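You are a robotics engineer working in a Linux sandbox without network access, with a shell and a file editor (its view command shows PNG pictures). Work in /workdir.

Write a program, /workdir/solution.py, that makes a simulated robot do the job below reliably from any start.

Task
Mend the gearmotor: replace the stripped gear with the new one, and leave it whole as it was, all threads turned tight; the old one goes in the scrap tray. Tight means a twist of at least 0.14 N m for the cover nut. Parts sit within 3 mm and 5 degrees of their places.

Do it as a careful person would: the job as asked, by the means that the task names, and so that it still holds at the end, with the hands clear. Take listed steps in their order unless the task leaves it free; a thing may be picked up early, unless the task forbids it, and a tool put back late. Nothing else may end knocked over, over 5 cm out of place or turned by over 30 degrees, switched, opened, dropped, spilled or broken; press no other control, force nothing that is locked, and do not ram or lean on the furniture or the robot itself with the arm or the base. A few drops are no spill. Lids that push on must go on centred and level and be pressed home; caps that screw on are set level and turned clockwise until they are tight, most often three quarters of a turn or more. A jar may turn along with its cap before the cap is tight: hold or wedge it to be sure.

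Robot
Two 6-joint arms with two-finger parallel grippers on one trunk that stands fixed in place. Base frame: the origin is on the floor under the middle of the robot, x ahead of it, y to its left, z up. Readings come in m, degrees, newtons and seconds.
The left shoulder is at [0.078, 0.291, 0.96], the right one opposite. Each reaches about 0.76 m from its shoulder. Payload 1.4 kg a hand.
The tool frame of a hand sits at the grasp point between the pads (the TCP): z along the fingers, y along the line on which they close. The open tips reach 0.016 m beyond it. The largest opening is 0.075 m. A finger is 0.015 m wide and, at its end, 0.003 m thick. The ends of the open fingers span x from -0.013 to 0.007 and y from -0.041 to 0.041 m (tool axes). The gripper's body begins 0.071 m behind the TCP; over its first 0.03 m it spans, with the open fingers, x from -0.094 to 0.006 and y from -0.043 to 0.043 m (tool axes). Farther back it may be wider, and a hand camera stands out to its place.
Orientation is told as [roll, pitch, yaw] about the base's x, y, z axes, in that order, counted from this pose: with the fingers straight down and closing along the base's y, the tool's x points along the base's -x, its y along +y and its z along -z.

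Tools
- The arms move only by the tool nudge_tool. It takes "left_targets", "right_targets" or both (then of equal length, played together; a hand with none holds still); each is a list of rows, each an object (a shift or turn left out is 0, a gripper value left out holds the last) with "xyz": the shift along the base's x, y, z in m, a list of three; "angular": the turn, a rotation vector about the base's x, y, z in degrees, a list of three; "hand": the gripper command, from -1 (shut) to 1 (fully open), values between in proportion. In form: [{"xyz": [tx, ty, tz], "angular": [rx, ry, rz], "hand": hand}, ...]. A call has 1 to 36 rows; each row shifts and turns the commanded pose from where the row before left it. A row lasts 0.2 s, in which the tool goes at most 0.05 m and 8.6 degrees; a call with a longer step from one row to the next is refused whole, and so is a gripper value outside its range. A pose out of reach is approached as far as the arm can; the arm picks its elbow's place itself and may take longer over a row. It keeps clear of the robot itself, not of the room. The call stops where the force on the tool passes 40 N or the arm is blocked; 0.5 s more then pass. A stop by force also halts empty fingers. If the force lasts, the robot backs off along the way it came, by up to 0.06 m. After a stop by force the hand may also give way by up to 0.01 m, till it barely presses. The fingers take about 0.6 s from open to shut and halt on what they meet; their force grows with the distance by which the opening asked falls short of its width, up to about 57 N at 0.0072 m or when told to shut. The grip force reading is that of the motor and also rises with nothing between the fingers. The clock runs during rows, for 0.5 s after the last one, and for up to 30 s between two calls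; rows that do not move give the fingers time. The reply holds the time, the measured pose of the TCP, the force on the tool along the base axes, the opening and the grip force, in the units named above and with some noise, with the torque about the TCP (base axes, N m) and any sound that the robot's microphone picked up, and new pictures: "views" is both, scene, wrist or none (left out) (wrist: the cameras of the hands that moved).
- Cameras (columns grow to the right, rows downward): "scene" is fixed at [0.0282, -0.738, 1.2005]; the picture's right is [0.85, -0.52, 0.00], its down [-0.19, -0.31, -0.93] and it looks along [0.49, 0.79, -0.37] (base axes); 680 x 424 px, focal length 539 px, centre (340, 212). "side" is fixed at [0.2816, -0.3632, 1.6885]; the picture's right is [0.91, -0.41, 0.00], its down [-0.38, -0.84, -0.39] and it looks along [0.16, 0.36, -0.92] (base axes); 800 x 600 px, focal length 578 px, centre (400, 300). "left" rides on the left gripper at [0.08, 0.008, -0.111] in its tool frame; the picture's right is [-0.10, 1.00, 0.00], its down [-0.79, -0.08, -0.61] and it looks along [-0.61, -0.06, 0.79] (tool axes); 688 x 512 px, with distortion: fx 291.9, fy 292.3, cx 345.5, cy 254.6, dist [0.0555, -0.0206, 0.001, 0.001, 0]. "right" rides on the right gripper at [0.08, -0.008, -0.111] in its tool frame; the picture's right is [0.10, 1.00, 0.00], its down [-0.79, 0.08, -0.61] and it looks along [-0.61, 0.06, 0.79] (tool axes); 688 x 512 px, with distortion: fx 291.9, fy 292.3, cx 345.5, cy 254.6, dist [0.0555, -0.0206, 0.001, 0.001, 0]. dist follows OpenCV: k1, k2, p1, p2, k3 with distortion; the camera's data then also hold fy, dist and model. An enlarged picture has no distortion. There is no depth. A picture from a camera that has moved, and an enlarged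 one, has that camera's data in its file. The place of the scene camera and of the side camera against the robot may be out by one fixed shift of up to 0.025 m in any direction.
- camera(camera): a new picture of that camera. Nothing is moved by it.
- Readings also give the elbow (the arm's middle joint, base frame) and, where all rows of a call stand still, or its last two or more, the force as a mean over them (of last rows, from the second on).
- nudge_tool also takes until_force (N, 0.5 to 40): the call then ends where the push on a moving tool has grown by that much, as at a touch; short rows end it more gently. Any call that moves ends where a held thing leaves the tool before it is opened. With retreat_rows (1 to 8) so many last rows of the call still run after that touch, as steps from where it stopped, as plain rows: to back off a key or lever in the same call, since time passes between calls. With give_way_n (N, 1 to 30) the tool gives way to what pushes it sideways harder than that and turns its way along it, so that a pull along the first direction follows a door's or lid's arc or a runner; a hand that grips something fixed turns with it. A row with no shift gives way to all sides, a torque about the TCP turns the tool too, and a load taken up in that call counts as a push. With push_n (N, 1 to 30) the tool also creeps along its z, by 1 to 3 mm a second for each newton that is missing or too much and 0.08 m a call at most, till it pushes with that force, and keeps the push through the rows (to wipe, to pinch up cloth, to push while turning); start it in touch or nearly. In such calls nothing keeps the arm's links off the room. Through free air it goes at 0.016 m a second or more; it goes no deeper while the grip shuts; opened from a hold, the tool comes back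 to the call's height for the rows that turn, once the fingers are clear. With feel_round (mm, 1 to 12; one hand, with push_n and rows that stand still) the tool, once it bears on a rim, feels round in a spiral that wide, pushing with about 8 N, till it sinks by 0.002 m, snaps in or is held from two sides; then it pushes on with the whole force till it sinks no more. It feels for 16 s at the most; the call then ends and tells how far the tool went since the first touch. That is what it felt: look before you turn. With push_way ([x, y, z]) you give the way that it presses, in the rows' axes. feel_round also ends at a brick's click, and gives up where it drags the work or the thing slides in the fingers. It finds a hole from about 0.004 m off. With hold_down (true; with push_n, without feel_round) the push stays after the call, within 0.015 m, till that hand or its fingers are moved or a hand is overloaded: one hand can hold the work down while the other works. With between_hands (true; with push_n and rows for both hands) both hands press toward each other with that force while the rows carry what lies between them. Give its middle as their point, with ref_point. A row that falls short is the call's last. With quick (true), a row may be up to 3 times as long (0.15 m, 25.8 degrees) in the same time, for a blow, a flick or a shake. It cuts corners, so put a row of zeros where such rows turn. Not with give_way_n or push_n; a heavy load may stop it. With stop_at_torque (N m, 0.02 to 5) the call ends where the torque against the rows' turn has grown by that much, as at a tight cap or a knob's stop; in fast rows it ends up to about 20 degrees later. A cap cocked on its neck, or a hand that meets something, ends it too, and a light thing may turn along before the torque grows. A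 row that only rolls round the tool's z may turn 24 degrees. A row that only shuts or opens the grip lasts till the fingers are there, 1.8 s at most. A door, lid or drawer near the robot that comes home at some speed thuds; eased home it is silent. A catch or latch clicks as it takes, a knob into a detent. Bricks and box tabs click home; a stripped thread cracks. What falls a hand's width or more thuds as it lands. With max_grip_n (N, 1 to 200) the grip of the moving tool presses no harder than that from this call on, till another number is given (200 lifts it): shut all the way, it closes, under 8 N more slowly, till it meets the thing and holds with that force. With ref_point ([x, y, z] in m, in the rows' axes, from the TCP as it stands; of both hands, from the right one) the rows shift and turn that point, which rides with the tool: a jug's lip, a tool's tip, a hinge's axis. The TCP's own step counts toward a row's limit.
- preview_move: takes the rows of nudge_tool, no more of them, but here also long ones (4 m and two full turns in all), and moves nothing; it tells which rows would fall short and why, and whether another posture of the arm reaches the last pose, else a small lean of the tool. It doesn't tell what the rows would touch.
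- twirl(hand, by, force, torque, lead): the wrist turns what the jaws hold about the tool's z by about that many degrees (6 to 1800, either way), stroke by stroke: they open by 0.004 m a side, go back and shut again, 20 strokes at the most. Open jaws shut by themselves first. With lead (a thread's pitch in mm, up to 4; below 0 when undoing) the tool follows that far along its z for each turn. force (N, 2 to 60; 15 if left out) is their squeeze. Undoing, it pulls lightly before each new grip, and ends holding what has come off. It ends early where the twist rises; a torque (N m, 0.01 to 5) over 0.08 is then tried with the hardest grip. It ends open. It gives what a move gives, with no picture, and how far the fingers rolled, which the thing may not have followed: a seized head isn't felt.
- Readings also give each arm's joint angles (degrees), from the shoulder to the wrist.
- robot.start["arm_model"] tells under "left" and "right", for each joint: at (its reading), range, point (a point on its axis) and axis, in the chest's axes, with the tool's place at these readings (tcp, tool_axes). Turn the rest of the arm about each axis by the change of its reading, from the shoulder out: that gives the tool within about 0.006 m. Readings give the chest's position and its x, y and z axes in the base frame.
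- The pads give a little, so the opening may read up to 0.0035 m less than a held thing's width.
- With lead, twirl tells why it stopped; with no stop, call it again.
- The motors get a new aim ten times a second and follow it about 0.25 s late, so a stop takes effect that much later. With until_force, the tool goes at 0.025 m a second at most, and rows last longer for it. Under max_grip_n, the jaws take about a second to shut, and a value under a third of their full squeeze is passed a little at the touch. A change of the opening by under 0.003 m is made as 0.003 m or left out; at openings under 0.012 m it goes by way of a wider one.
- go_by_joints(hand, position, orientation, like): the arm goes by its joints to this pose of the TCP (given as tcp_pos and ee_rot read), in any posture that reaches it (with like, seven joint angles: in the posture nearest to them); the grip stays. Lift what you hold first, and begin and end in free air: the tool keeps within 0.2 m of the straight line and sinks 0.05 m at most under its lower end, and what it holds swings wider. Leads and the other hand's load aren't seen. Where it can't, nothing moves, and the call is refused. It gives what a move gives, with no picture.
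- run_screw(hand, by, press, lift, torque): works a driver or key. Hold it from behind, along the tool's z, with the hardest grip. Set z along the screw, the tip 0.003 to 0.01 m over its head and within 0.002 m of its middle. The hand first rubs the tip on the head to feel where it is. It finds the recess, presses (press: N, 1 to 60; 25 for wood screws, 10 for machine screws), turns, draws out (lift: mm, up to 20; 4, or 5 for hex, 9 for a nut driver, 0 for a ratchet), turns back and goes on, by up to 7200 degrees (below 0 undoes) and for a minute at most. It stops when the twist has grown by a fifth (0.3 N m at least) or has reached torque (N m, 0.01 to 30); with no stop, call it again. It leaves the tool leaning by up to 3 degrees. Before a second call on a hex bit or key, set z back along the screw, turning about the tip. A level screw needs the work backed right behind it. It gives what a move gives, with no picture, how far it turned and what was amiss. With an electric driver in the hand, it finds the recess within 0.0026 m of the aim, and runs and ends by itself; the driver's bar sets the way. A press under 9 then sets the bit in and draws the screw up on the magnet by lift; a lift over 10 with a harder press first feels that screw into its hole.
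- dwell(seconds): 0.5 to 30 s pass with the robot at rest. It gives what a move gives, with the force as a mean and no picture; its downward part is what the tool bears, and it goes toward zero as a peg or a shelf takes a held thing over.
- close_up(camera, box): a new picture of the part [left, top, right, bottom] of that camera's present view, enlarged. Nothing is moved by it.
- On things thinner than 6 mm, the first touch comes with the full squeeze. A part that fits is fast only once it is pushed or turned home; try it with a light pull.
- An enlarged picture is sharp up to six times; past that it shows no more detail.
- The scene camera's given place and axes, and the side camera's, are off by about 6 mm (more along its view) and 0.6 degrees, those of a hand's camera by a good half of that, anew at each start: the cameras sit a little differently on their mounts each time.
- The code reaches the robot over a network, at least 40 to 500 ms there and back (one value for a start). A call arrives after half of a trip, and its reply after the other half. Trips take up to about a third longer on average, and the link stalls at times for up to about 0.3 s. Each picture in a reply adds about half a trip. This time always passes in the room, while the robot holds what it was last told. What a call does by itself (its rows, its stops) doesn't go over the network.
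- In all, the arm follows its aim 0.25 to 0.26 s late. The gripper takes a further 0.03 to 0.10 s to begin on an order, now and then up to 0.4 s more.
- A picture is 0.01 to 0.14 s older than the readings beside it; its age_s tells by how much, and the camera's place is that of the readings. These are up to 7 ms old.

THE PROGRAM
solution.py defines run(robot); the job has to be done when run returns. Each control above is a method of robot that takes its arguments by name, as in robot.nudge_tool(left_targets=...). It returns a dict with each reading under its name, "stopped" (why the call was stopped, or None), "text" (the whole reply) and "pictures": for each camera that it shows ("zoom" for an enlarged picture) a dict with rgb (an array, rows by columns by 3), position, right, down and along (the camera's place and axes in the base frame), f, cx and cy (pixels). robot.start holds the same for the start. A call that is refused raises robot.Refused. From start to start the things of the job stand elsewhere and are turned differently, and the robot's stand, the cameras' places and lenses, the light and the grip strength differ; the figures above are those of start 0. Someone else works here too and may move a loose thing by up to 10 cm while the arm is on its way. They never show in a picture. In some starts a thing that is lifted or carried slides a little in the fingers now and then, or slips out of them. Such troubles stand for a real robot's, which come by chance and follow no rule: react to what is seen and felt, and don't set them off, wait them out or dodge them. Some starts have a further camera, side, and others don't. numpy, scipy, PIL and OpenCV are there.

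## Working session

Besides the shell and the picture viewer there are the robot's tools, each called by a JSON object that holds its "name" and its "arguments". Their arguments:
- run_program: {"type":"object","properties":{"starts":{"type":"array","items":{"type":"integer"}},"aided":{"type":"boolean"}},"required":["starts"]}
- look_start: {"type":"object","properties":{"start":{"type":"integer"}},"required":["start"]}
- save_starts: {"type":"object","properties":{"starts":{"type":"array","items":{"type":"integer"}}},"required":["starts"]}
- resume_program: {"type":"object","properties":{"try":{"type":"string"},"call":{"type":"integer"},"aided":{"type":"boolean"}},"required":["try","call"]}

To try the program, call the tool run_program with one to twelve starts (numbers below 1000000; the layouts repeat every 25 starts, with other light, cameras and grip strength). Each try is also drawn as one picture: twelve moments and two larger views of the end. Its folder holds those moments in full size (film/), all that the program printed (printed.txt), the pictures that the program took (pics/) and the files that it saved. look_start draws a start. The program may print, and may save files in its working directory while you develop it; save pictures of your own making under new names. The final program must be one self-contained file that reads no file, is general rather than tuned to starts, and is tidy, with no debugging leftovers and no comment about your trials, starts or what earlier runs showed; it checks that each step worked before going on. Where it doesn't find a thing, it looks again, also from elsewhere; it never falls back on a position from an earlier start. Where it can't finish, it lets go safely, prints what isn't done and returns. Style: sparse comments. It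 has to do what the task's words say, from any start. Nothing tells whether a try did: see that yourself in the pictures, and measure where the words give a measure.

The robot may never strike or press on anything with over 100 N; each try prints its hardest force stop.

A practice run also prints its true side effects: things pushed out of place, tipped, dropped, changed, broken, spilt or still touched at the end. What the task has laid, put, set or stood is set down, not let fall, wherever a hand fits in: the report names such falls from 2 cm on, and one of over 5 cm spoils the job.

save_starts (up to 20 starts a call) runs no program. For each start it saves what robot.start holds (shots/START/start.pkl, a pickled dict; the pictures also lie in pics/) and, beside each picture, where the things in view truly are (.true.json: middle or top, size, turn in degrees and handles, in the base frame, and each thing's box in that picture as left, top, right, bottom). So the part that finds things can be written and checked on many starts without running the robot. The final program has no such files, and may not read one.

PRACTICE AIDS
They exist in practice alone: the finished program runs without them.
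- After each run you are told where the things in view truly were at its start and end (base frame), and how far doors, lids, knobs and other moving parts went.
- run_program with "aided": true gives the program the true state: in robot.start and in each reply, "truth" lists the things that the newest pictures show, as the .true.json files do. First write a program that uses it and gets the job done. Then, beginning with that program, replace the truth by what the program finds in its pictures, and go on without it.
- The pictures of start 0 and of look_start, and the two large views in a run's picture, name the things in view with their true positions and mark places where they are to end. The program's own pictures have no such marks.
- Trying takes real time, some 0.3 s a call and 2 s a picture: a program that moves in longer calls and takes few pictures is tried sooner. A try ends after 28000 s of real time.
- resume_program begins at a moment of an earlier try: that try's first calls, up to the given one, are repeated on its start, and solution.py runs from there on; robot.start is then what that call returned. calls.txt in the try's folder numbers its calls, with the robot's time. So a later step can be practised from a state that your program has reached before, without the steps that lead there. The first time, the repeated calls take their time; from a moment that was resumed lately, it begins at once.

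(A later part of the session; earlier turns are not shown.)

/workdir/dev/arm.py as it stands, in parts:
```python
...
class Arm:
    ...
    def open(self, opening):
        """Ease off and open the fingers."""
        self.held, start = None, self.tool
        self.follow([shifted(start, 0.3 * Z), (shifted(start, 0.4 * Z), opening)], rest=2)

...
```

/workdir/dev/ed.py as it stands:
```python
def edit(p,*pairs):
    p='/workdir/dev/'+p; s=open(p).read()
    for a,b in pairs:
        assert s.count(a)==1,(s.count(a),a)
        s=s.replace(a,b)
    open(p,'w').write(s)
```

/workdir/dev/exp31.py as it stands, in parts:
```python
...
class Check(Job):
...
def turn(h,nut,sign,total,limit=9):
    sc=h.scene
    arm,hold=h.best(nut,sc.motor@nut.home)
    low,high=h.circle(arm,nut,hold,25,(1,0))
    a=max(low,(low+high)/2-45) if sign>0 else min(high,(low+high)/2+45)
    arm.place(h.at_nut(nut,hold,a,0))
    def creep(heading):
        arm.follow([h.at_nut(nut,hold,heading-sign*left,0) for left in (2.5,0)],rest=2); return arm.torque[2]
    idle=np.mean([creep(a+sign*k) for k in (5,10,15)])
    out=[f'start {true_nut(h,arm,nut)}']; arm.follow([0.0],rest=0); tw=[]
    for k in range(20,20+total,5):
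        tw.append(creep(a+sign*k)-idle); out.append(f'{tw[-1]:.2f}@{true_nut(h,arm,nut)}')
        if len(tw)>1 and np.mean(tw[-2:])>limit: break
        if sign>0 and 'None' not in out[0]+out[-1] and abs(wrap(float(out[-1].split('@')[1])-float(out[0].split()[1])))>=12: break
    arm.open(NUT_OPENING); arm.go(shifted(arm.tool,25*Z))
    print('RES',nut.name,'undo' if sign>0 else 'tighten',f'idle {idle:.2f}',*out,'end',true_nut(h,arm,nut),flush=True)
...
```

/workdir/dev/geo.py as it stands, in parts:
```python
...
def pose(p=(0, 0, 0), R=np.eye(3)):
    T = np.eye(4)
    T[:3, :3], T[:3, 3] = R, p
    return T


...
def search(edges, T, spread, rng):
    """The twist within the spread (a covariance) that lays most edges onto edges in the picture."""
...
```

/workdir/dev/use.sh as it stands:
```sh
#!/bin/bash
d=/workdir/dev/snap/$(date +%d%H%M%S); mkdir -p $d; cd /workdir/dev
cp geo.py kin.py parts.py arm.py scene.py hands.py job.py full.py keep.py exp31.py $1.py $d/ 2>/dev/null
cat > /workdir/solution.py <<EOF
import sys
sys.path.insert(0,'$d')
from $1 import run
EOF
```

{"name": "resume_program", "arguments": {"try": "050_start340", "call": 733, "aided": true}}

```text
start 340: the program ran to its end; ended at 1467 s after 115 calls; force stops 0; side effects: none; picture: runs/051_start340/film.png
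truly, at the start (base frame, m): new gear middle [0.446, 0.024, 0.747], turned 9.0 degrees; black gear middle [0.51, 0.111, 0.807], turned -90.0 degrees; blue gear middle [0.51, 0.085, 0.814], turned -90.0 degrees; gold gear middle [0.51, 0.058, 0.821], turned -90.0 degrees; output gear middle [0.51, 0.029, 0.839], turned -90.0 degrees; gear cover plate middle [0.51, 0.08, 0.841], turned -90.0 degrees; cover nut middle [0.51, 0.178, 0.845], turned -90.0 degrees; cover nut middle [0.51, -0.018, 0.845], turned -90.0 degrees; stripped gear middle [0.51, 0.137, 0.8], turned -90.0 degrees; scrap tray top [0.536, -0.174, 0.744], turned -61.0 degrees; scrap tray middle [0.536, -0.174, 0.757], turned -61.0 degrees
truly, at the end (base frame, m): new gear middle [0.51, 0.137, 0.8], turned 24.0 degrees; black gear middle [0.51, 0.111, 0.807], turned -87.0 degrees; blue gear middle [0.51, 0.085, 0.814], turned -83.0 degrees; gold gear middle [0.51, 0.057, 0.821], turned -82.0 degrees; output gear middle [0.51, 0.029, 0.839], turned -90.0 degrees; gear cover plate middle [0.51, 0.08, 0.841], turned -90.0 degrees; cover nut middle [0.51, 0.178, 0.845], turned -179.0 degrees; cover nut middle [0.51, -0.018, 0.845], turned -127.0 degrees; stripped gear middle [0.542, -0.176, 0.751], turned -26.0 degrees; scrap tray top [0.536, -0.174, 0.744], turned -61.0 degrees; scrap tray middle [0.536, -0.174, 0.757], turned -61.0 degrees; leaflet middle [0.771, 0.009, 0.873], turned -101.0 degrees
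ol [ 0.06  0.41 -1.46] [ 0.11  0.01 -0.03] [-27.  57.  44.  62.  52.  68.]
   stroke left 40 -100 30
   follow: ['time: 1466.8', "left joints allow a turn about the tool's z of: [120.0, -110.0]", 'stopped in row 4 (left hand): the held thing left the tool; the commanded pose is now the measured one'] q [-36.75  36.59  89.28  15.67  93.53  -4.81] cmd [-36.88  37.64  89.22  11.54  94.5   -5.24] [11.75 -7.25 -0.21]
Traceback (most recent call last):
  File "/workdir/dev/snap/29101339/exp35.py", line 5, in run
    for nut in h.scene.nuts: turn(h,nut,1,45)
                             ~~~~^^^^^^^^^^^^
  File "/workdir/dev/snap/29101339/exp31.py", line 33, in turn
    tw.append(creep(a+sign*k)-idle); out.append(f'{tw[-1]:.2f}@{true_nut(h,arm,nut)}')
              ~~~~~^^^^^^^^^^
  File "/workdir/dev/snap/29101339/exp31.py", line 29, in creep
    arm.follow([h.at_nut(nut,hold,heading-sign*left,0) for left in (2.5,0)],rest=2); return arm.torque[2]
    ~~~~~~~~~~^^^^^^^^^^^^^^^^^^^^^^^^^^^^^^^^^^^^^^^^^^^^^^^^^^^^^^^^^^^^^^^^^^^^^
  File "/workdir/dev/snap/29101339/arm.py", line 146, in follow
    raise Trouble(self.reply['stopped'] or f'the {self.side} arm fell short')
arm.Trouble: stopped in row 4 (left hand): the held thing left the tool; the commanded pose is now the measured one



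................................................................................................................................................................................................................................................................................................................................................................................................................................................................................................................................................................................................................................................................................................................................................................................................................................................................................................................................................................................................................................................................................................................................................................................................................................................
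```

```bash
cd /workdir; grep -h "RES\|Traceback\|DONE" runs/051_*/printed.txt; cp dev/old/solution_v12.py solution.py
```

```text
RES first nut undo idle -0.01 start 169.0 -0.18@169.0 -0.17@170.0 -0.08@170.0 -0.12@170.0 -0.24@171.0 -0.25@176.0 -0.17@-179.0 end -179.0
Traceback (most recent call last):
```

```bash
cd /workdir/dev; python - <<'E'
import sys; sys.path.insert(0,'/workdir/dev')
from ed import edit
edit('exp31.py',("    a=max(low,(low+high)/2-45)","    hold=hold@pose(-4*hold[2,0]*X)\n    a=max(low,(low+high)/2-45)"),
("        tw.append(creep(a+sign*k)-idle); out.append","        try: tw.append(creep(a+sign*k)-idle)\n        except Trouble: out.append('slid off'); break\n        out.append"))
E
cd /workdir; bash dev/use.sh exp35; tail -qn1 runs/050_start344/calls.txt runs/050_start336/calls.txt
```

```text
744 1282.9 s nudge_tool
866 1546.2 s nudge_tool
```

{"name": "resume_program", "arguments": {"try": "050_start340", "call": 733, "aided": true}}

```text
start 340: the program ran to its end; ended at 1468 s after 118 calls; force stops 0; side effects: none; picture: runs/052_start340/film.png
truly, at the start (base frame, m): new gear middle [0.446, 0.024, 0.747], turned 9.0 degrees; black gear middle [0.51, 0.111, 0.807], turned -90.0 degrees; blue gear middle [0.51, 0.085, 0.814], turned -90.0 degrees; gold gear middle [0.51, 0.058, 0.821], turned -90.0 degrees; output gear middle [0.51, 0.029, 0.839], turned -90.0 degrees; gear cover plate middle [0.51, 0.08, 0.841], turned -90.0 degrees; cover nut middle [0.51, 0.178, 0.845], turned -90.0 degrees; cover nut middle [0.51, -0.018, 0.845], turned -90.0 degrees; stripped gear middle [0.51, 0.137, 0.8], turned -90.0 degrees; scrap tray top [0.536, -0.174, 0.744], turned -61.0 degrees; scrap tray middle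 [0.536, -0.174, 0.757], turned -61.0 degrees
truly, at the end (base frame, m): new gear middle [0.51, 0.137, 0.8], turned 24.0 degrees; black gear middle [0.51, 0.111, 0.807], turned -87.0 degrees; blue gear middle [0.51, 0.085, 0.814], turned -83.0 degrees; gold gear middle [0.51, 0.057, 0.821], turned -82.0 degrees; output gear middle [0.51, 0.029, 0.839], turned -90.0 degrees; gear cover plate middle [0.51, 0.08, 0.841], turned -90.0 degrees; cover nut middle [0.51, 0.178, 0.845], turned -176.0 degrees; cover nut middle [0.51, -0.018, 0.845], turned -111.0 degrees; stripped gear middle [0.542, -0.176, 0.751], turned -26.0 degrees; scrap tray top [0.536, -0.174, 0.744], turned -61.0 degrees; scrap tray middle [0.536, -0.174, 0.757], turned -61.0 degrees; leaflet middle [0.771, 0.009, 0.873], turned -101.0 degrees
.05 -0.43] [-22.  52.  43.  58.  92.  70.]
   fix left True  0.83 maha 1.6 dtool [-1.11  0.99 -0.73] [ 0.24  0.21 -0.01] [-34.  48.  50.  56.  93.  70.]
   choose first nut l0:0.40 l10:1.70 l20:1.45 l30:1.15 l40:0.90
   fix left True  0.85 maha 1.2 dtool [-0.34 -1.08 -1.78] [-0.01  0.13 -0.16] [-16.  44.  65.  59.  89.   2.]
   fix left True  0.84 maha 5.9 dtool [ 0.61 -1.11  1.28] [-0.02 -0.99 -0.32] [ -14.   44.   63.   73.  100. -110.]
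   fix left True  0.85 maha 3.3 dtool [1.35 2.44 0.11] [ 0.22 -0.45  0.11] [-17.  46.  61.  75.  81. 113.]
   stroke left 10 -130 95
RES first nut undo idle -0.01 start 169.0 -0.26@169.0 -0.16@170.0 -0.07@170.0 -0.09@170.0 -0.21@171.0 -0.27@174.0 -0.22@179.0 -0.19@-176.0 end -176.0
   choose second nut l30:0.35 l40:0.40 r20:-0.15 r30:0.40 r40:0.45
   fix left True  0.89 maha 4.0 dtool [-1.79  3.17 -4.18] [0.43 0.55 0.28] [-36.  35.  88.  15.  90.  -1.]
   fix left True  0.88 maha 6.4 dtool [ 0.29  0.63 -2.44] [-0.1  -0.21 -0.25] [-44.  58.  43.  63. 128. -69.]
   fix left True  0.8 maha 1.3 dtool [ 0.13  0.27 -1.37] [ 0.07 -0.   -0.03] [-27.  58.  43.  64.  52.  68.]
   stroke left 40 -101 29
RES second nut undo idle -0.01 start -128.0 -0.04@-128.0 -0.00@-128.0 -0.14@-127.0 -0.20@-126.0 -0.29@-122.0 -0.23@-117.0 -0.15@-111.0 end -111.0
DONE



................................................................................................................................................................................................................................................................................................................................................................................................................................................................................................................................................................................................................................................................................................................................................................................................................................................................................................................................................................................................................................................................................................................................................................................................................................................
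```

{"name": "resume_program", "arguments": {"try": "050_start344", "call": 744, "aided": true}}

```text
start 344: the program ran to its end; ended at 1406 s after 120 calls; force stops 0; side effects: none; picture: runs/053_start344/film.png
truly, at the start (base frame, m): new gear middle [0.436, 0.145, 0.747], turned -44.0 degrees; black gear middle [0.51, 0.161, 0.807], turned -90.0 degrees; blue gear middle [0.51, 0.135, 0.814], turned -90.0 degrees; gold gear middle [0.51, 0.108, 0.821], turned -90.0 degrees; output gear middle [0.51, 0.079, 0.839], turned -90.0 degrees; gear cover plate middle [0.51, 0.13, 0.841], turned -90.0 degrees; cover nut middle [0.51, 0.228, 0.845], turned -90.0 degrees; cover nut middle [0.51, 0.032, 0.845], turned -90.0 degrees; stripped gear middle [0.51, 0.187, 0.8], turned -90.0 degrees; scrap tray top [0.551, -0.093, 0.744], turned -51.0 degrees; scrap tray middle [0.551, -0.093, 0.757], turned -51.0 degrees
truly, at the end (base frame, m): new gear middle [0.51, 0.187, 0.8], turned -13.0 degrees; black gear middle [0.51, 0.161, 0.807], turned -81.0 degrees; blue gear middle [0.51, 0.135, 0.814], turned -88.0 degrees; gold gear middle [0.51, 0.108, 0.821], turned -84.0 degrees; output gear middle [0.51, 0.079, 0.839], turned -90.0 degrees; gear cover plate middle [0.51, 0.129, 0.841], turned -90.0 degrees; cover nut middle [0.51, 0.228, 0.845], turned -112.0 degrees; cover nut middle [0.51, 0.032, 0.845], turned -133.0 degrees; stripped gear middle [0.558, -0.094, 0.751], turned -83.0 degrees; scrap tray top [0.551, -0.093, 0.744], turned -51.0 degrees; scrap tray middle [0.551, -0.093, 0.757], turned -51.0 degrees; leaflet middle [0.765, 0.057, 0.873], turned -89.0 degrees
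-16.  53.  42.  62.  90.  71.]
   fix left True  0.78 maha 3.1 dtool [-1.6   0.95 -0.02] [0.2  0.03 0.08] [-27.  45.  56.  56.  90.  72.]
   choose first nut l0:0.25 l10:1.65 l20:1.40 l30:1.05 l40:0.80
   fix left True  0.85 maha 1.0 dtool [-0.87 -1.12 -1.3 ] [ 0.03  0.25 -0.04] [-9. 45. 64. 62. 89. -0.]
   fix left True  0.85 maha 4.3 dtool [ 0.91  0.02 -0.14] [ 0.22 -0.76 -0.02] [  -7.   46.   62.   77.   99. -109.]
   fix left True  0.85 maha 3.3 dtool [0.36 2.18 1.31] [ 0.21 -0.4   0.06] [ -9.  47.  60.  78.  79. 109.]
   stroke left 10 -118 102
RES first nut undo idle -0.00 start -127.0 -0.21@-127.0 -0.12@-127.0 -0.09@-126.0 -0.21@-126.0 -0.29@-122.0 -0.24@-117.0 -0.18@-112.0 end -112.0
   choose second nut l20:0.25 l30:0.55 l40:0.50 r30:0.15 r40:0.30
   fix left True  0.82 maha 2.7 dtool [-1.13  2.08 -2.6 ] [0.21 0.4  0.33] [-30.  40.  77.  35.  88.   0.]
   fix left True  0.81 maha 6.0 dtool [ 0.34 -0.07 -0.06] [-0.51  0.39 -0.15] [-36.  56.  44.  70. 117. -67.]
   fix left True  0.82 maha 2.9 dtool [-0.32  0.4  -0.63] [ 0.12  0.01 -0.07] [-24.  57.  42.  71.  60.  68.]
   stroke left 30 -95 35
RES second nut undo idle -0.03 start -139.0 -0.33@-138.0 -0.23@-137.0 -0.16@-137.0 -0.13@-136.0 -0.09@-136.0 -0.13@-136.0 -0.23@-135.0 -0.29@-134.0 -0.27@-133.0 end -133.0
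DONE



................................................................................................................................................................................................................................................................................................................................................................................................................................................................................................................................................................................................................................................................................................................................................................................................................................................................................................................................................................................................................................................................................................................................................................................................................................................
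```

{"name": "resume_program", "arguments": {"try": "050_start336", "call": 866, "aided": true}}

```text
start 336: the program ran to its end; ended at 1664 s after 111 calls; force stops 0; side effects: none; picture: runs/054_start336/film.png
truly, at the start (base frame, m): new gear middle [0.483, -0.089, 0.747], turned -26.0 degrees; black gear middle [0.51, 0.211, 0.807], turned -90.0 degrees; blue gear middle [0.51, 0.185, 0.814], turned -90.0 degrees; gold gear middle [0.51, 0.158, 0.821], turned -90.0 degrees; output gear middle [0.51, 0.129, 0.839], turned -90.0 degrees; gear cover plate middle [0.51, 0.18, 0.841], turned -90.0 degrees; cover nut middle [0.51, 0.278, 0.845], turned -90.0 degrees; cover nut middle [0.51, 0.082, 0.845], turned -90.0 degrees; stripped gear middle [0.51, 0.237, 0.8], turned -90.0 degrees; scrap tray top [0.51, -0.2, 0.744], turned -90.0 degrees; scrap tray middle [0.51, -0.2, 0.757], turned -90.0 degrees
truly, at the end (base frame, m): new gear middle [0.51, 0.237, 0.8], turned 3.0 degrees; black gear middle [0.51, 0.211, 0.807], turned -87.0 degrees; blue gear middle [0.51, 0.185, 0.814], turned -77.0 degrees; gold gear middle [0.51, 0.157, 0.821], turned 142.0 degrees; output gear middle [0.51, 0.129, 0.839], turned -95.0 degrees; gear cover plate middle [0.509, 0.179, 0.841], turned -90.0 degrees; cover nut middle [0.51, 0.278, 0.845], turned -85.0 degrees; cover nut middle [0.51, 0.082, 0.845], turned -80.0 degrees; stripped gear middle [0.508, -0.208, 0.751], turned -24.0 degrees; scrap tray top [0.51, -0.2, 0.744], turned -90.0 degrees; leaflet middle [0.685, 0.168, 0.873], turned -97.0 degrees; scrap tray middle [0.51, -0.2, 0.757], turned -90.0 degrees
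 True  0.81 maha 5.0 dtool [-0.97 -1.16  2.89] [-0.02 -0.56  0.01] [ -2.  50.  43.  60.  86. -72.]
   fix left True  0.83 maha 7.3 dtool [-0.67  0.94  1.29] [ 0.16 -0.58  0.12] [-22.  44.  56.  53.  88.  71.]
   choose first nut l0:1.90 l10:1.65 l20:1.40 l30:1.15 l40:0.90
   fix left True  0.74 maha 7.5 dtool [ 0.28 -1.71 -0.2 ] [ 0.14  0.41 -0.02] [-2. 53. 49. 76. 87.  0.]
   fix left True  0.8 maha 8.0 dtool [-2.7  -0.83  2.27] [-0.15 -0.59 -0.05] [   3.   38.   77.   64.   89. -110.]
   fix left True  0.75 maha 4.5 dtool [-0.21  0.39  1.48] [-0.04 -0.52 -0.05] [ -6.  38.  76.  65.  86. 110.]
   stroke left 0 -117 113
RES first nut undo idle -0.00 start -97.0 -0.10@-97.0 -0.10@-97.0 -0.22@-96.0 -0.34@-95.0 -0.28@-90.0 -0.28@-85.0 end -85.0
   choose second nut l0:-0.20 l10:1.00 l20:1.00 l30:0.85 l40:0.70 r40:-0.10
   fix left True  0.84 maha 1.3 dtool [-0.62  0.89 -1.73] [0.14 0.24 0.18] [-25.  54.  47.  67.  87.  -2.]
   fix left True  0.84 maha 2.4 dtool [-1.01 -1.38  0.39] [-0.37  0.23 -0.25] [-24.  58.  39.  81.  99. -84.]
   fix left True  0.84 maha 4.9 dtool [0.3  2.28 0.51] [ 0.42 -0.14  0.28] [-25.  58.  39.  80.  76.  79.]
   stroke left 10 -106 59
RES second nut undo idle -0.02 start -92.0 -0.02@-92.0 -0.11@-91.0 -0.17@-88.0 -0.17@-83.0 -0.18@-80.0 end -80.0
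DONE



................................................................................................................................................................................................................................................................................................................................................................................................................................................................................................................................................................................................................................................................................................................................................................................................................................................................................................................................................................................................................................................................................................................................................................................................................................................
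```

```bash
cd /workdir; grep "RES.*undo\|Traceback" runs/05[234]_*/printed.txt; cp dev/old/solution_v12.py solution.py
```

```text
runs/052_start340/printed.txt:RES first nut undo idle -0.01 start 169.0 -0.26@169.0 -0.16@170.0 -0.07@170.0 -0.09@170.0 -0.21@171.0 -0.27@174.0 -0.22@179.0 -0.19@-176.0 end -176.0
runs/052_start340/printed.txt:RES second nut undo idle -0.01 start -128.0 -0.04@-128.0 -0.00@-128.0 -0.14@-127.0 -0.20@-126.0 -0.29@-122.0 -0.23@-117.0 -0.15@-111.0 end -111.0
runs/053_start344/printed.txt:RES first nut undo idle -0.00 start -127.0 -0.21@-127.0 -0.12@-127.0 -0.09@-126.0 -0.21@-126.0 -0.29@-122.0 -0.24@-117.0 -0.18@-112.0 end -112.0
runs/053_start344/printed.txt:RES second nut undo idle -0.03 start -139.0 -0.33@-138.0 -0.23@-137.0 -0.16@-137.0 -0.13@-136.0 -0.09@-136.0 -0.13@-136.0 -0.23@-135.0 -0.29@-134.0 -0.27@-133.0 end -133.0
runs/054_start336/printed.txt:RES first nut undo idle -0.00 start -97.0 -0.10@-97.0 -0.10@-97.0 -0.22@-96.0 -0.34@-95.0 -0.28@-90.0 -0.28@-85.0 end -85.0
runs/054_start336/printed.txt:RES second nut undo idle -0.02 start -92.0 -0.02@-92.0 -0.11@-91.0 -0.17@-88.0 -0.17@-83.0 -0.18@-80.0 end -80.0
```

```bash
cd /workdir; cmp solution.py dev/old/solution_v12.py && echo "solution.py is the tested file"; grep -h "nip " runs/048_start300/printed.txt | tail -26 | sed 's/\[[^]]*\] w/w/' | cut -c1-110; tail -32 runs/050_start336/calls.txt | awk '{printf "%s:%s ",$2,substr($4,1,2)}'
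```

```text
solution.py is the tested file
 1300.5 r    nip 61 idle 0.03 twist 0.11 w 18.6 F [0.8 0.5 0.5] T [-0.06 -0.01  0.14] 
 1302.2 r    nip 56 idle 0.03 twist 0.10 w 18.3 F [1.3 0.8 0.9] T [-0.06 -0.08  0.13] 
 1303.8 r    nip 51 idle 0.03 twist 0.25 w 18.3 F [ 0.6 -0.9 -0.6] T [-0.01 -0.01  0.28] 
 1305.4 r    nip 46 idle 0.03 twist 0.29 w 18.3 F [1.  0.4 0. ] T [-0.09 -0.03  0.32] 
 1307.1 r    nip 41 idle 0.03 twist 0.31 w 18.3 F [ 1.1 -0.3 -0.1] T [-0.05 -0.06  0.34] 
 1308.7 r    nip 36 idle 0.03 twist 0.34 w 18.6 F [ 0.8 -0.1  0.9] T [-0.12 -0.02  0.37] 
 1310.3 r    nip 31 idle 0.03 twist 0.25 w 18.8 F [ 1.1 -0.4  0.2] T [-0.09 -0.09  0.28] 
 1312.0 r    nip 26 idle 0.03 twist 0.17 w 18.8 F [ 0.2 -1.2 -0.4] T [ 0.01 -0.01  0.2 ] 
 1313.6 r    nip 21 idle 0.03 twist 0.14 w 18.5 F [-0.9 -2.1 -0.6] T [ 0.07 -0.06  0.17] 
 1315.3 r    nip 16 idle 0.03 twist 0.15 w 18.3 F [-0.7 -1.7 -0.6] T [-0.13 -0.12  0.18] 
 1354.0 l    nip 10 idle -0.01 twist 0.20 w 18.8 F [-0.7 -0.8  0. ] T [0.12 0.02 0.19] 
 1355.6 l    nip 5 idle -0.01 twist 0.18 w 18.5 F [-2.  -0.3  0.6] T [0.11 0.1  0.17] 
 1357.2 l    nip -0 idle -0.01 twist 0.23 w 18.3 F [ 0.4 -1.1  0. ] T [-0.06  0.05  0.22] 
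 1358.9 l    nip -5 idle -0.01 twist 0.37 w 18.3 F [ 1.1 -1.   0.4] T [ 0.21 -0.04  0.36] 
 1360.5 l    nip -10 idle -0.01 twist 0.42 w 18.3 F [ 1.5 -1.6 -0.7] T [0.01 0.11 0.41] 
 1401.7 r    nip 61 idle 0.01 twist 0.08 w 18.8 F [ 0.3 -0.7  0.4] T [-0.02 -0.17  0.09] 
 1403.3 r    nip 56 idle 0.01 twist 0.10 w 18.8 F [ 0.9  0.6 -0.2] T [-0.05 -0.1   0.11] 
 1404.9 r    nip 51 idle 0.01 twist 0.15 w 18.8 F [1.  0.6 0. ] T [-0.02 -0.1   0.16] 
 1406.5 r    nip 46 idle 0.01 twist 0.19 w 18.8 F [ 0.2 -0.1  0.6] T [-0.07  0.03  0.2 ] 
 1408.1 r    nip 41 idle 0.01 twist 0.14 w 18.8 F [ 0.2  1.3 -0.6] T [-0.08 -0.12  0.15] 
 1409.7 r    nip 36 idle 0.01 twist 0.18 w 18.8 F [1.1 0.7 1. ] T [-0.07 -0.03  0.19] 
 1411.3 r    nip 31 idle 0.01 twist 0.20 w 18.8 F [ 0.4  0.4 -0.5] T [ 0.03 -0.05  0.21] 
 1413.0 r    nip 26 idle 0.01 twist 0.22 w 18.8 F [ 0.6 -1.3  0. ] T [ 0.01 -0.04  0.23] 
 1414.5 r    nip 21 idle 0.01 twist 0.18 w 18.8 F [-0.5  0.3 -0.3] T [-0.1  -0.01  0.19] 
 1416.2 r    nip 16 idle 0.01 twist 0.21 w 18.8 F [-0.3 -0.8 -0.4] T [-0.01 -0.02  0.22] 
 1417.8 r    nip 11 idle 0.01 twist 0.15 w 18.5 F [ 0.3 -0.4  0.1] T [-0.06 -0.04  0.16] 
1504.9:ca 1507.1:nu 1507.9:nu 1508.0:ca 1511.2:nu 1512.0:nu 1512.0:ca 1514.3:nu 1515.7:nu 1516.9:nu 1518.3:nu 1519.7:nu 1521.1:nu 1522.1:nu 1523.5:nu 1524.9:nu 1526.3:nu 1527.7:nu 1529.1:nu 1530.5:nu 1531.9:nu 1533.3:nu 1534.7:nu 1536.1:nu 1537.5:nu 1538.9:nu 1540.3:nu 1541.1:nu 1541.2:ca 1541.4:cl 1543.0:nu 1546.2:nu 
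```

```bash
cd /workdir; cat > /tmp/w.py <<'E'
import sys,re,glob
for d in sorted(glob.glob('runs/048_*')):
    cur=None
    for l in open(d+'/printed.txt'):
        if l.startswith('RES done'): break
        if l.startswith('== fasten'): cur=dict(n=l.split()[2][0],t=[],w=[],a=None)
        if cur is None: continue
        m=re.search(r'nip (\S+) idle (\S+) twist (\S+).* w (\S+)',l)
        if m: cur['t'].append(float(m[3])); cur['w'].append(float(m[4]))
        m=re.search(r'RES (met|left) .* at (\S+)',l)
        if m and m[1]=='met': cur['a']=float(m[2])
        if m and m[1]=='left':
            t=cur['t']; pk=max((a+b)/2 for a,b in zip([0]+t,t))
            if pk<=0.34: print(d[-3:],cur['n'],'moved',None if cur['a'] is None else int((cur['a']-float(m[2]))%360),' '.join(f'{int(100*a)}/{b%1*10:.0f}' for a,b in zip(t,cur['w'])))
E
python /tmp/w.py
```

```text
300 f moved None 7/5 11/5 13/5 27/5 32/5 36/5
300 s moved None 23/8 13/8 17/8 19/8 15/6 12/3 25/3 22/3 28/3
300 s moved 9 11/6 10/3 25/3 28/3 31/3 34/6 25/8 17/8 14/5 15/3
300 s moved 40 8/8 10/8 15/8 19/8 14/8 18/8 20/8 22/8 18/8 21/8 15/5
303 s moved None 8/3 13/3 24/3 19/3 24/3 30/6 27/6 13/6 3/6 7/3
303 s moved 27 5/6 9/6 12/6 13/6 14/9 20/9 24/9 13/6 8/3 22/3 36/3
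303 s moved 4 32/9 14/9 11/6 17/3 27/3 31/6 25/6 21/6 16/6
308 f moved None 2/6 1/3 8/3 13/3 18/3 22/3 22/3 28/3 31/3 30/6 20/6 11/6
308 s moved 4 11/6 3/3 20/3 28/3 31/6 21/6 16/6 7/6 14/3 24/3 33/6
308 s moved 3 21/6 9/6 9/3 27/3 33/3 32/6 20/6 16/6 7/6
309 f moved 4 18/6 9/4 20/4 30/4 32/6 25/6 18/6 10/4 12/4 23/4
309 s moved 4 9/4 12/4 32/4 35/4 28/6 21/8 16/6 14/4 20/4 35/4
309 s moved 1 19/6 10/4 20/4 34/4 34/4
311 f moved None 9/3 17/3 19/3 25/3 31/3 33/6 28/6 20/6 14/6 10/6
311 s moved None 1/6 6/3 17/3 18/3 21/3 24/3 22/3 30/3 31/6 26/6 19/6
311 f moved 15 23/6 28/6 26/6 19/6 11/6 4/6 10/3 30/3 33/6
311 s moved 10 10/6 26/6 25/6 27/6 20/9 17/9 13/6 10/6 23/3 32/3
314 f moved None 20/3 19/3 19/3 15/3 19/3 24/3 30/3 35/5 33/5 35/7
314 s moved None 14/7 18/7 20/7 12/7 3/5 17/3 21/3 32/3 30/5 33/7
314 f moved 4 15/5 22/3 33/5 35/7 28/7 13/7 10/5 15/3 28/3 35/5
314 s moved 4 2/5 11/3 28/5 33/5 24/7 17/7 7/5 9/3 27/3 32/5 31/7
314 s moved 3 4/7 10/5 17/3 28/5 28/7 25/7 14/7 4/5 13/3 28/5 31/5
315 s moved None 10/5 11/4 8/2 7/2 13/2 18/2 22/2 25/2 24/4 28/4
315 s moved 5 13/7 3/5 17/2 32/4 30/5 24/7 20/7 9/6 15/4 26/2 27/5
315 s moved 6 12/7 19/7 5/6 8/2 20/2 28/5 27/6 19/7 13/6 6/4
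316 f moved None 5/5 11/5 19/2 28/5 28/5 28/5 24/7 18/7 4/5 12/2 24/5
316 s moved None 18/5 26/5 26/7 15/7 13/5 11/5 24/2 31/5 31/5 28/7
316 f moved 14 22/7 12/7 14/7 5/5 10/2 23/5 25/5 31/5 24/7
316 s moved 3 10/5 23/2 31/5 24/7 17/7 8/7 11/5 21/2 39/5 27/7
316 f moved 3 17/2 27/5 26/7 21/7 13/7 5/5 13/2 26/5 28/5 27/7
316 s moved 3 6/5 9/2 22/5 28/5 20/7 12/7 0/5 8/2 18/5 26/5 23/7
319 s moved None 4/8 17/8 13/8 20/8 17/8 18/8 11/5 15/2 21/2 28/2
319 s moved 3 26/5 22/8 16/8 10/5 21/2 31/5 28/5 24/8 17/8
323 f moved 18 20/4 27/4 28/4 26/4 31/4 35/7 20/7 16/7 12/4 21/4
323 s moved 4 12/7 4/4 19/4 24/4 30/7 26/7 18/7 9/4 10/4 22/4 30/4
323 s moved 3 22/7 8/7 13/4 25/4 34/4 28/7 25/7 16/7 9/4
```

```bash
cd /workdir; cmp solution.py dev/old/solution_v12.py && echo same; wc -l solution.py; ls; ls dev; ls tries 2>/dev/null | tail -5
```

```text
same
1824 solution.py
dev
pics
runs
shots
solution.py
start0
__pycache__
arm.py
ba0.py
build.py
cal1.py
cal2.py
cal4.py
cal5.py
cal6.py
cal_f.py
cal_f2.py
cal_f3.py
creep.py
dbg.py
ed.py
exp1.py
exp10.py
exp11.py
exp12.py
exp13.py
exp14.py
exp15.py
exp16.py
exp17.py
exp18.py
exp19.py
exp2.py
exp20.py
exp21.py
exp3.py
exp30.py
exp31.py
exp32.py
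exp33.py
exp34.py
exp35.py
exp4.py
exp5.py
exp6.py
exp7.py
exp8.py
exp9.py
full.py
geo.py
hands.py
job.py
keep.py
kin.py
lg.sh
lint.py
mont.py
nips.py
old
parts.py
pr.sh
refine.py
scene.py
snap
t_age.py
t_anch.py
t_cal.py
t_cal2.py
t_f.py
t_find.py
t_find2.py
t_flip.py
t_fric.py
t_gold.py
t_held.py
t_hold2.py
t_kin.py
t_lean.py
t_look.py
t_met.py
t_ov.py
t_plan.py
t_plan2.py
t_rad.py
t_reach.py
t_reach2.py
t_res.py
t_res2.py
t_res3.py
t_res4.py
t_s.py
t_s2.py
t_s3.py
t_sag.py
t_sag2.py
t_seat.py
t_sh.py
t_side.py
t_sight.py
t_sight2.py
t_spot.py
t_stand.py
t_step.py
t_step2.py
t_step3.py
t_step4.py
t_tr.py
t_tray.py
t_whole.py
t_wide.py
use.sh
```

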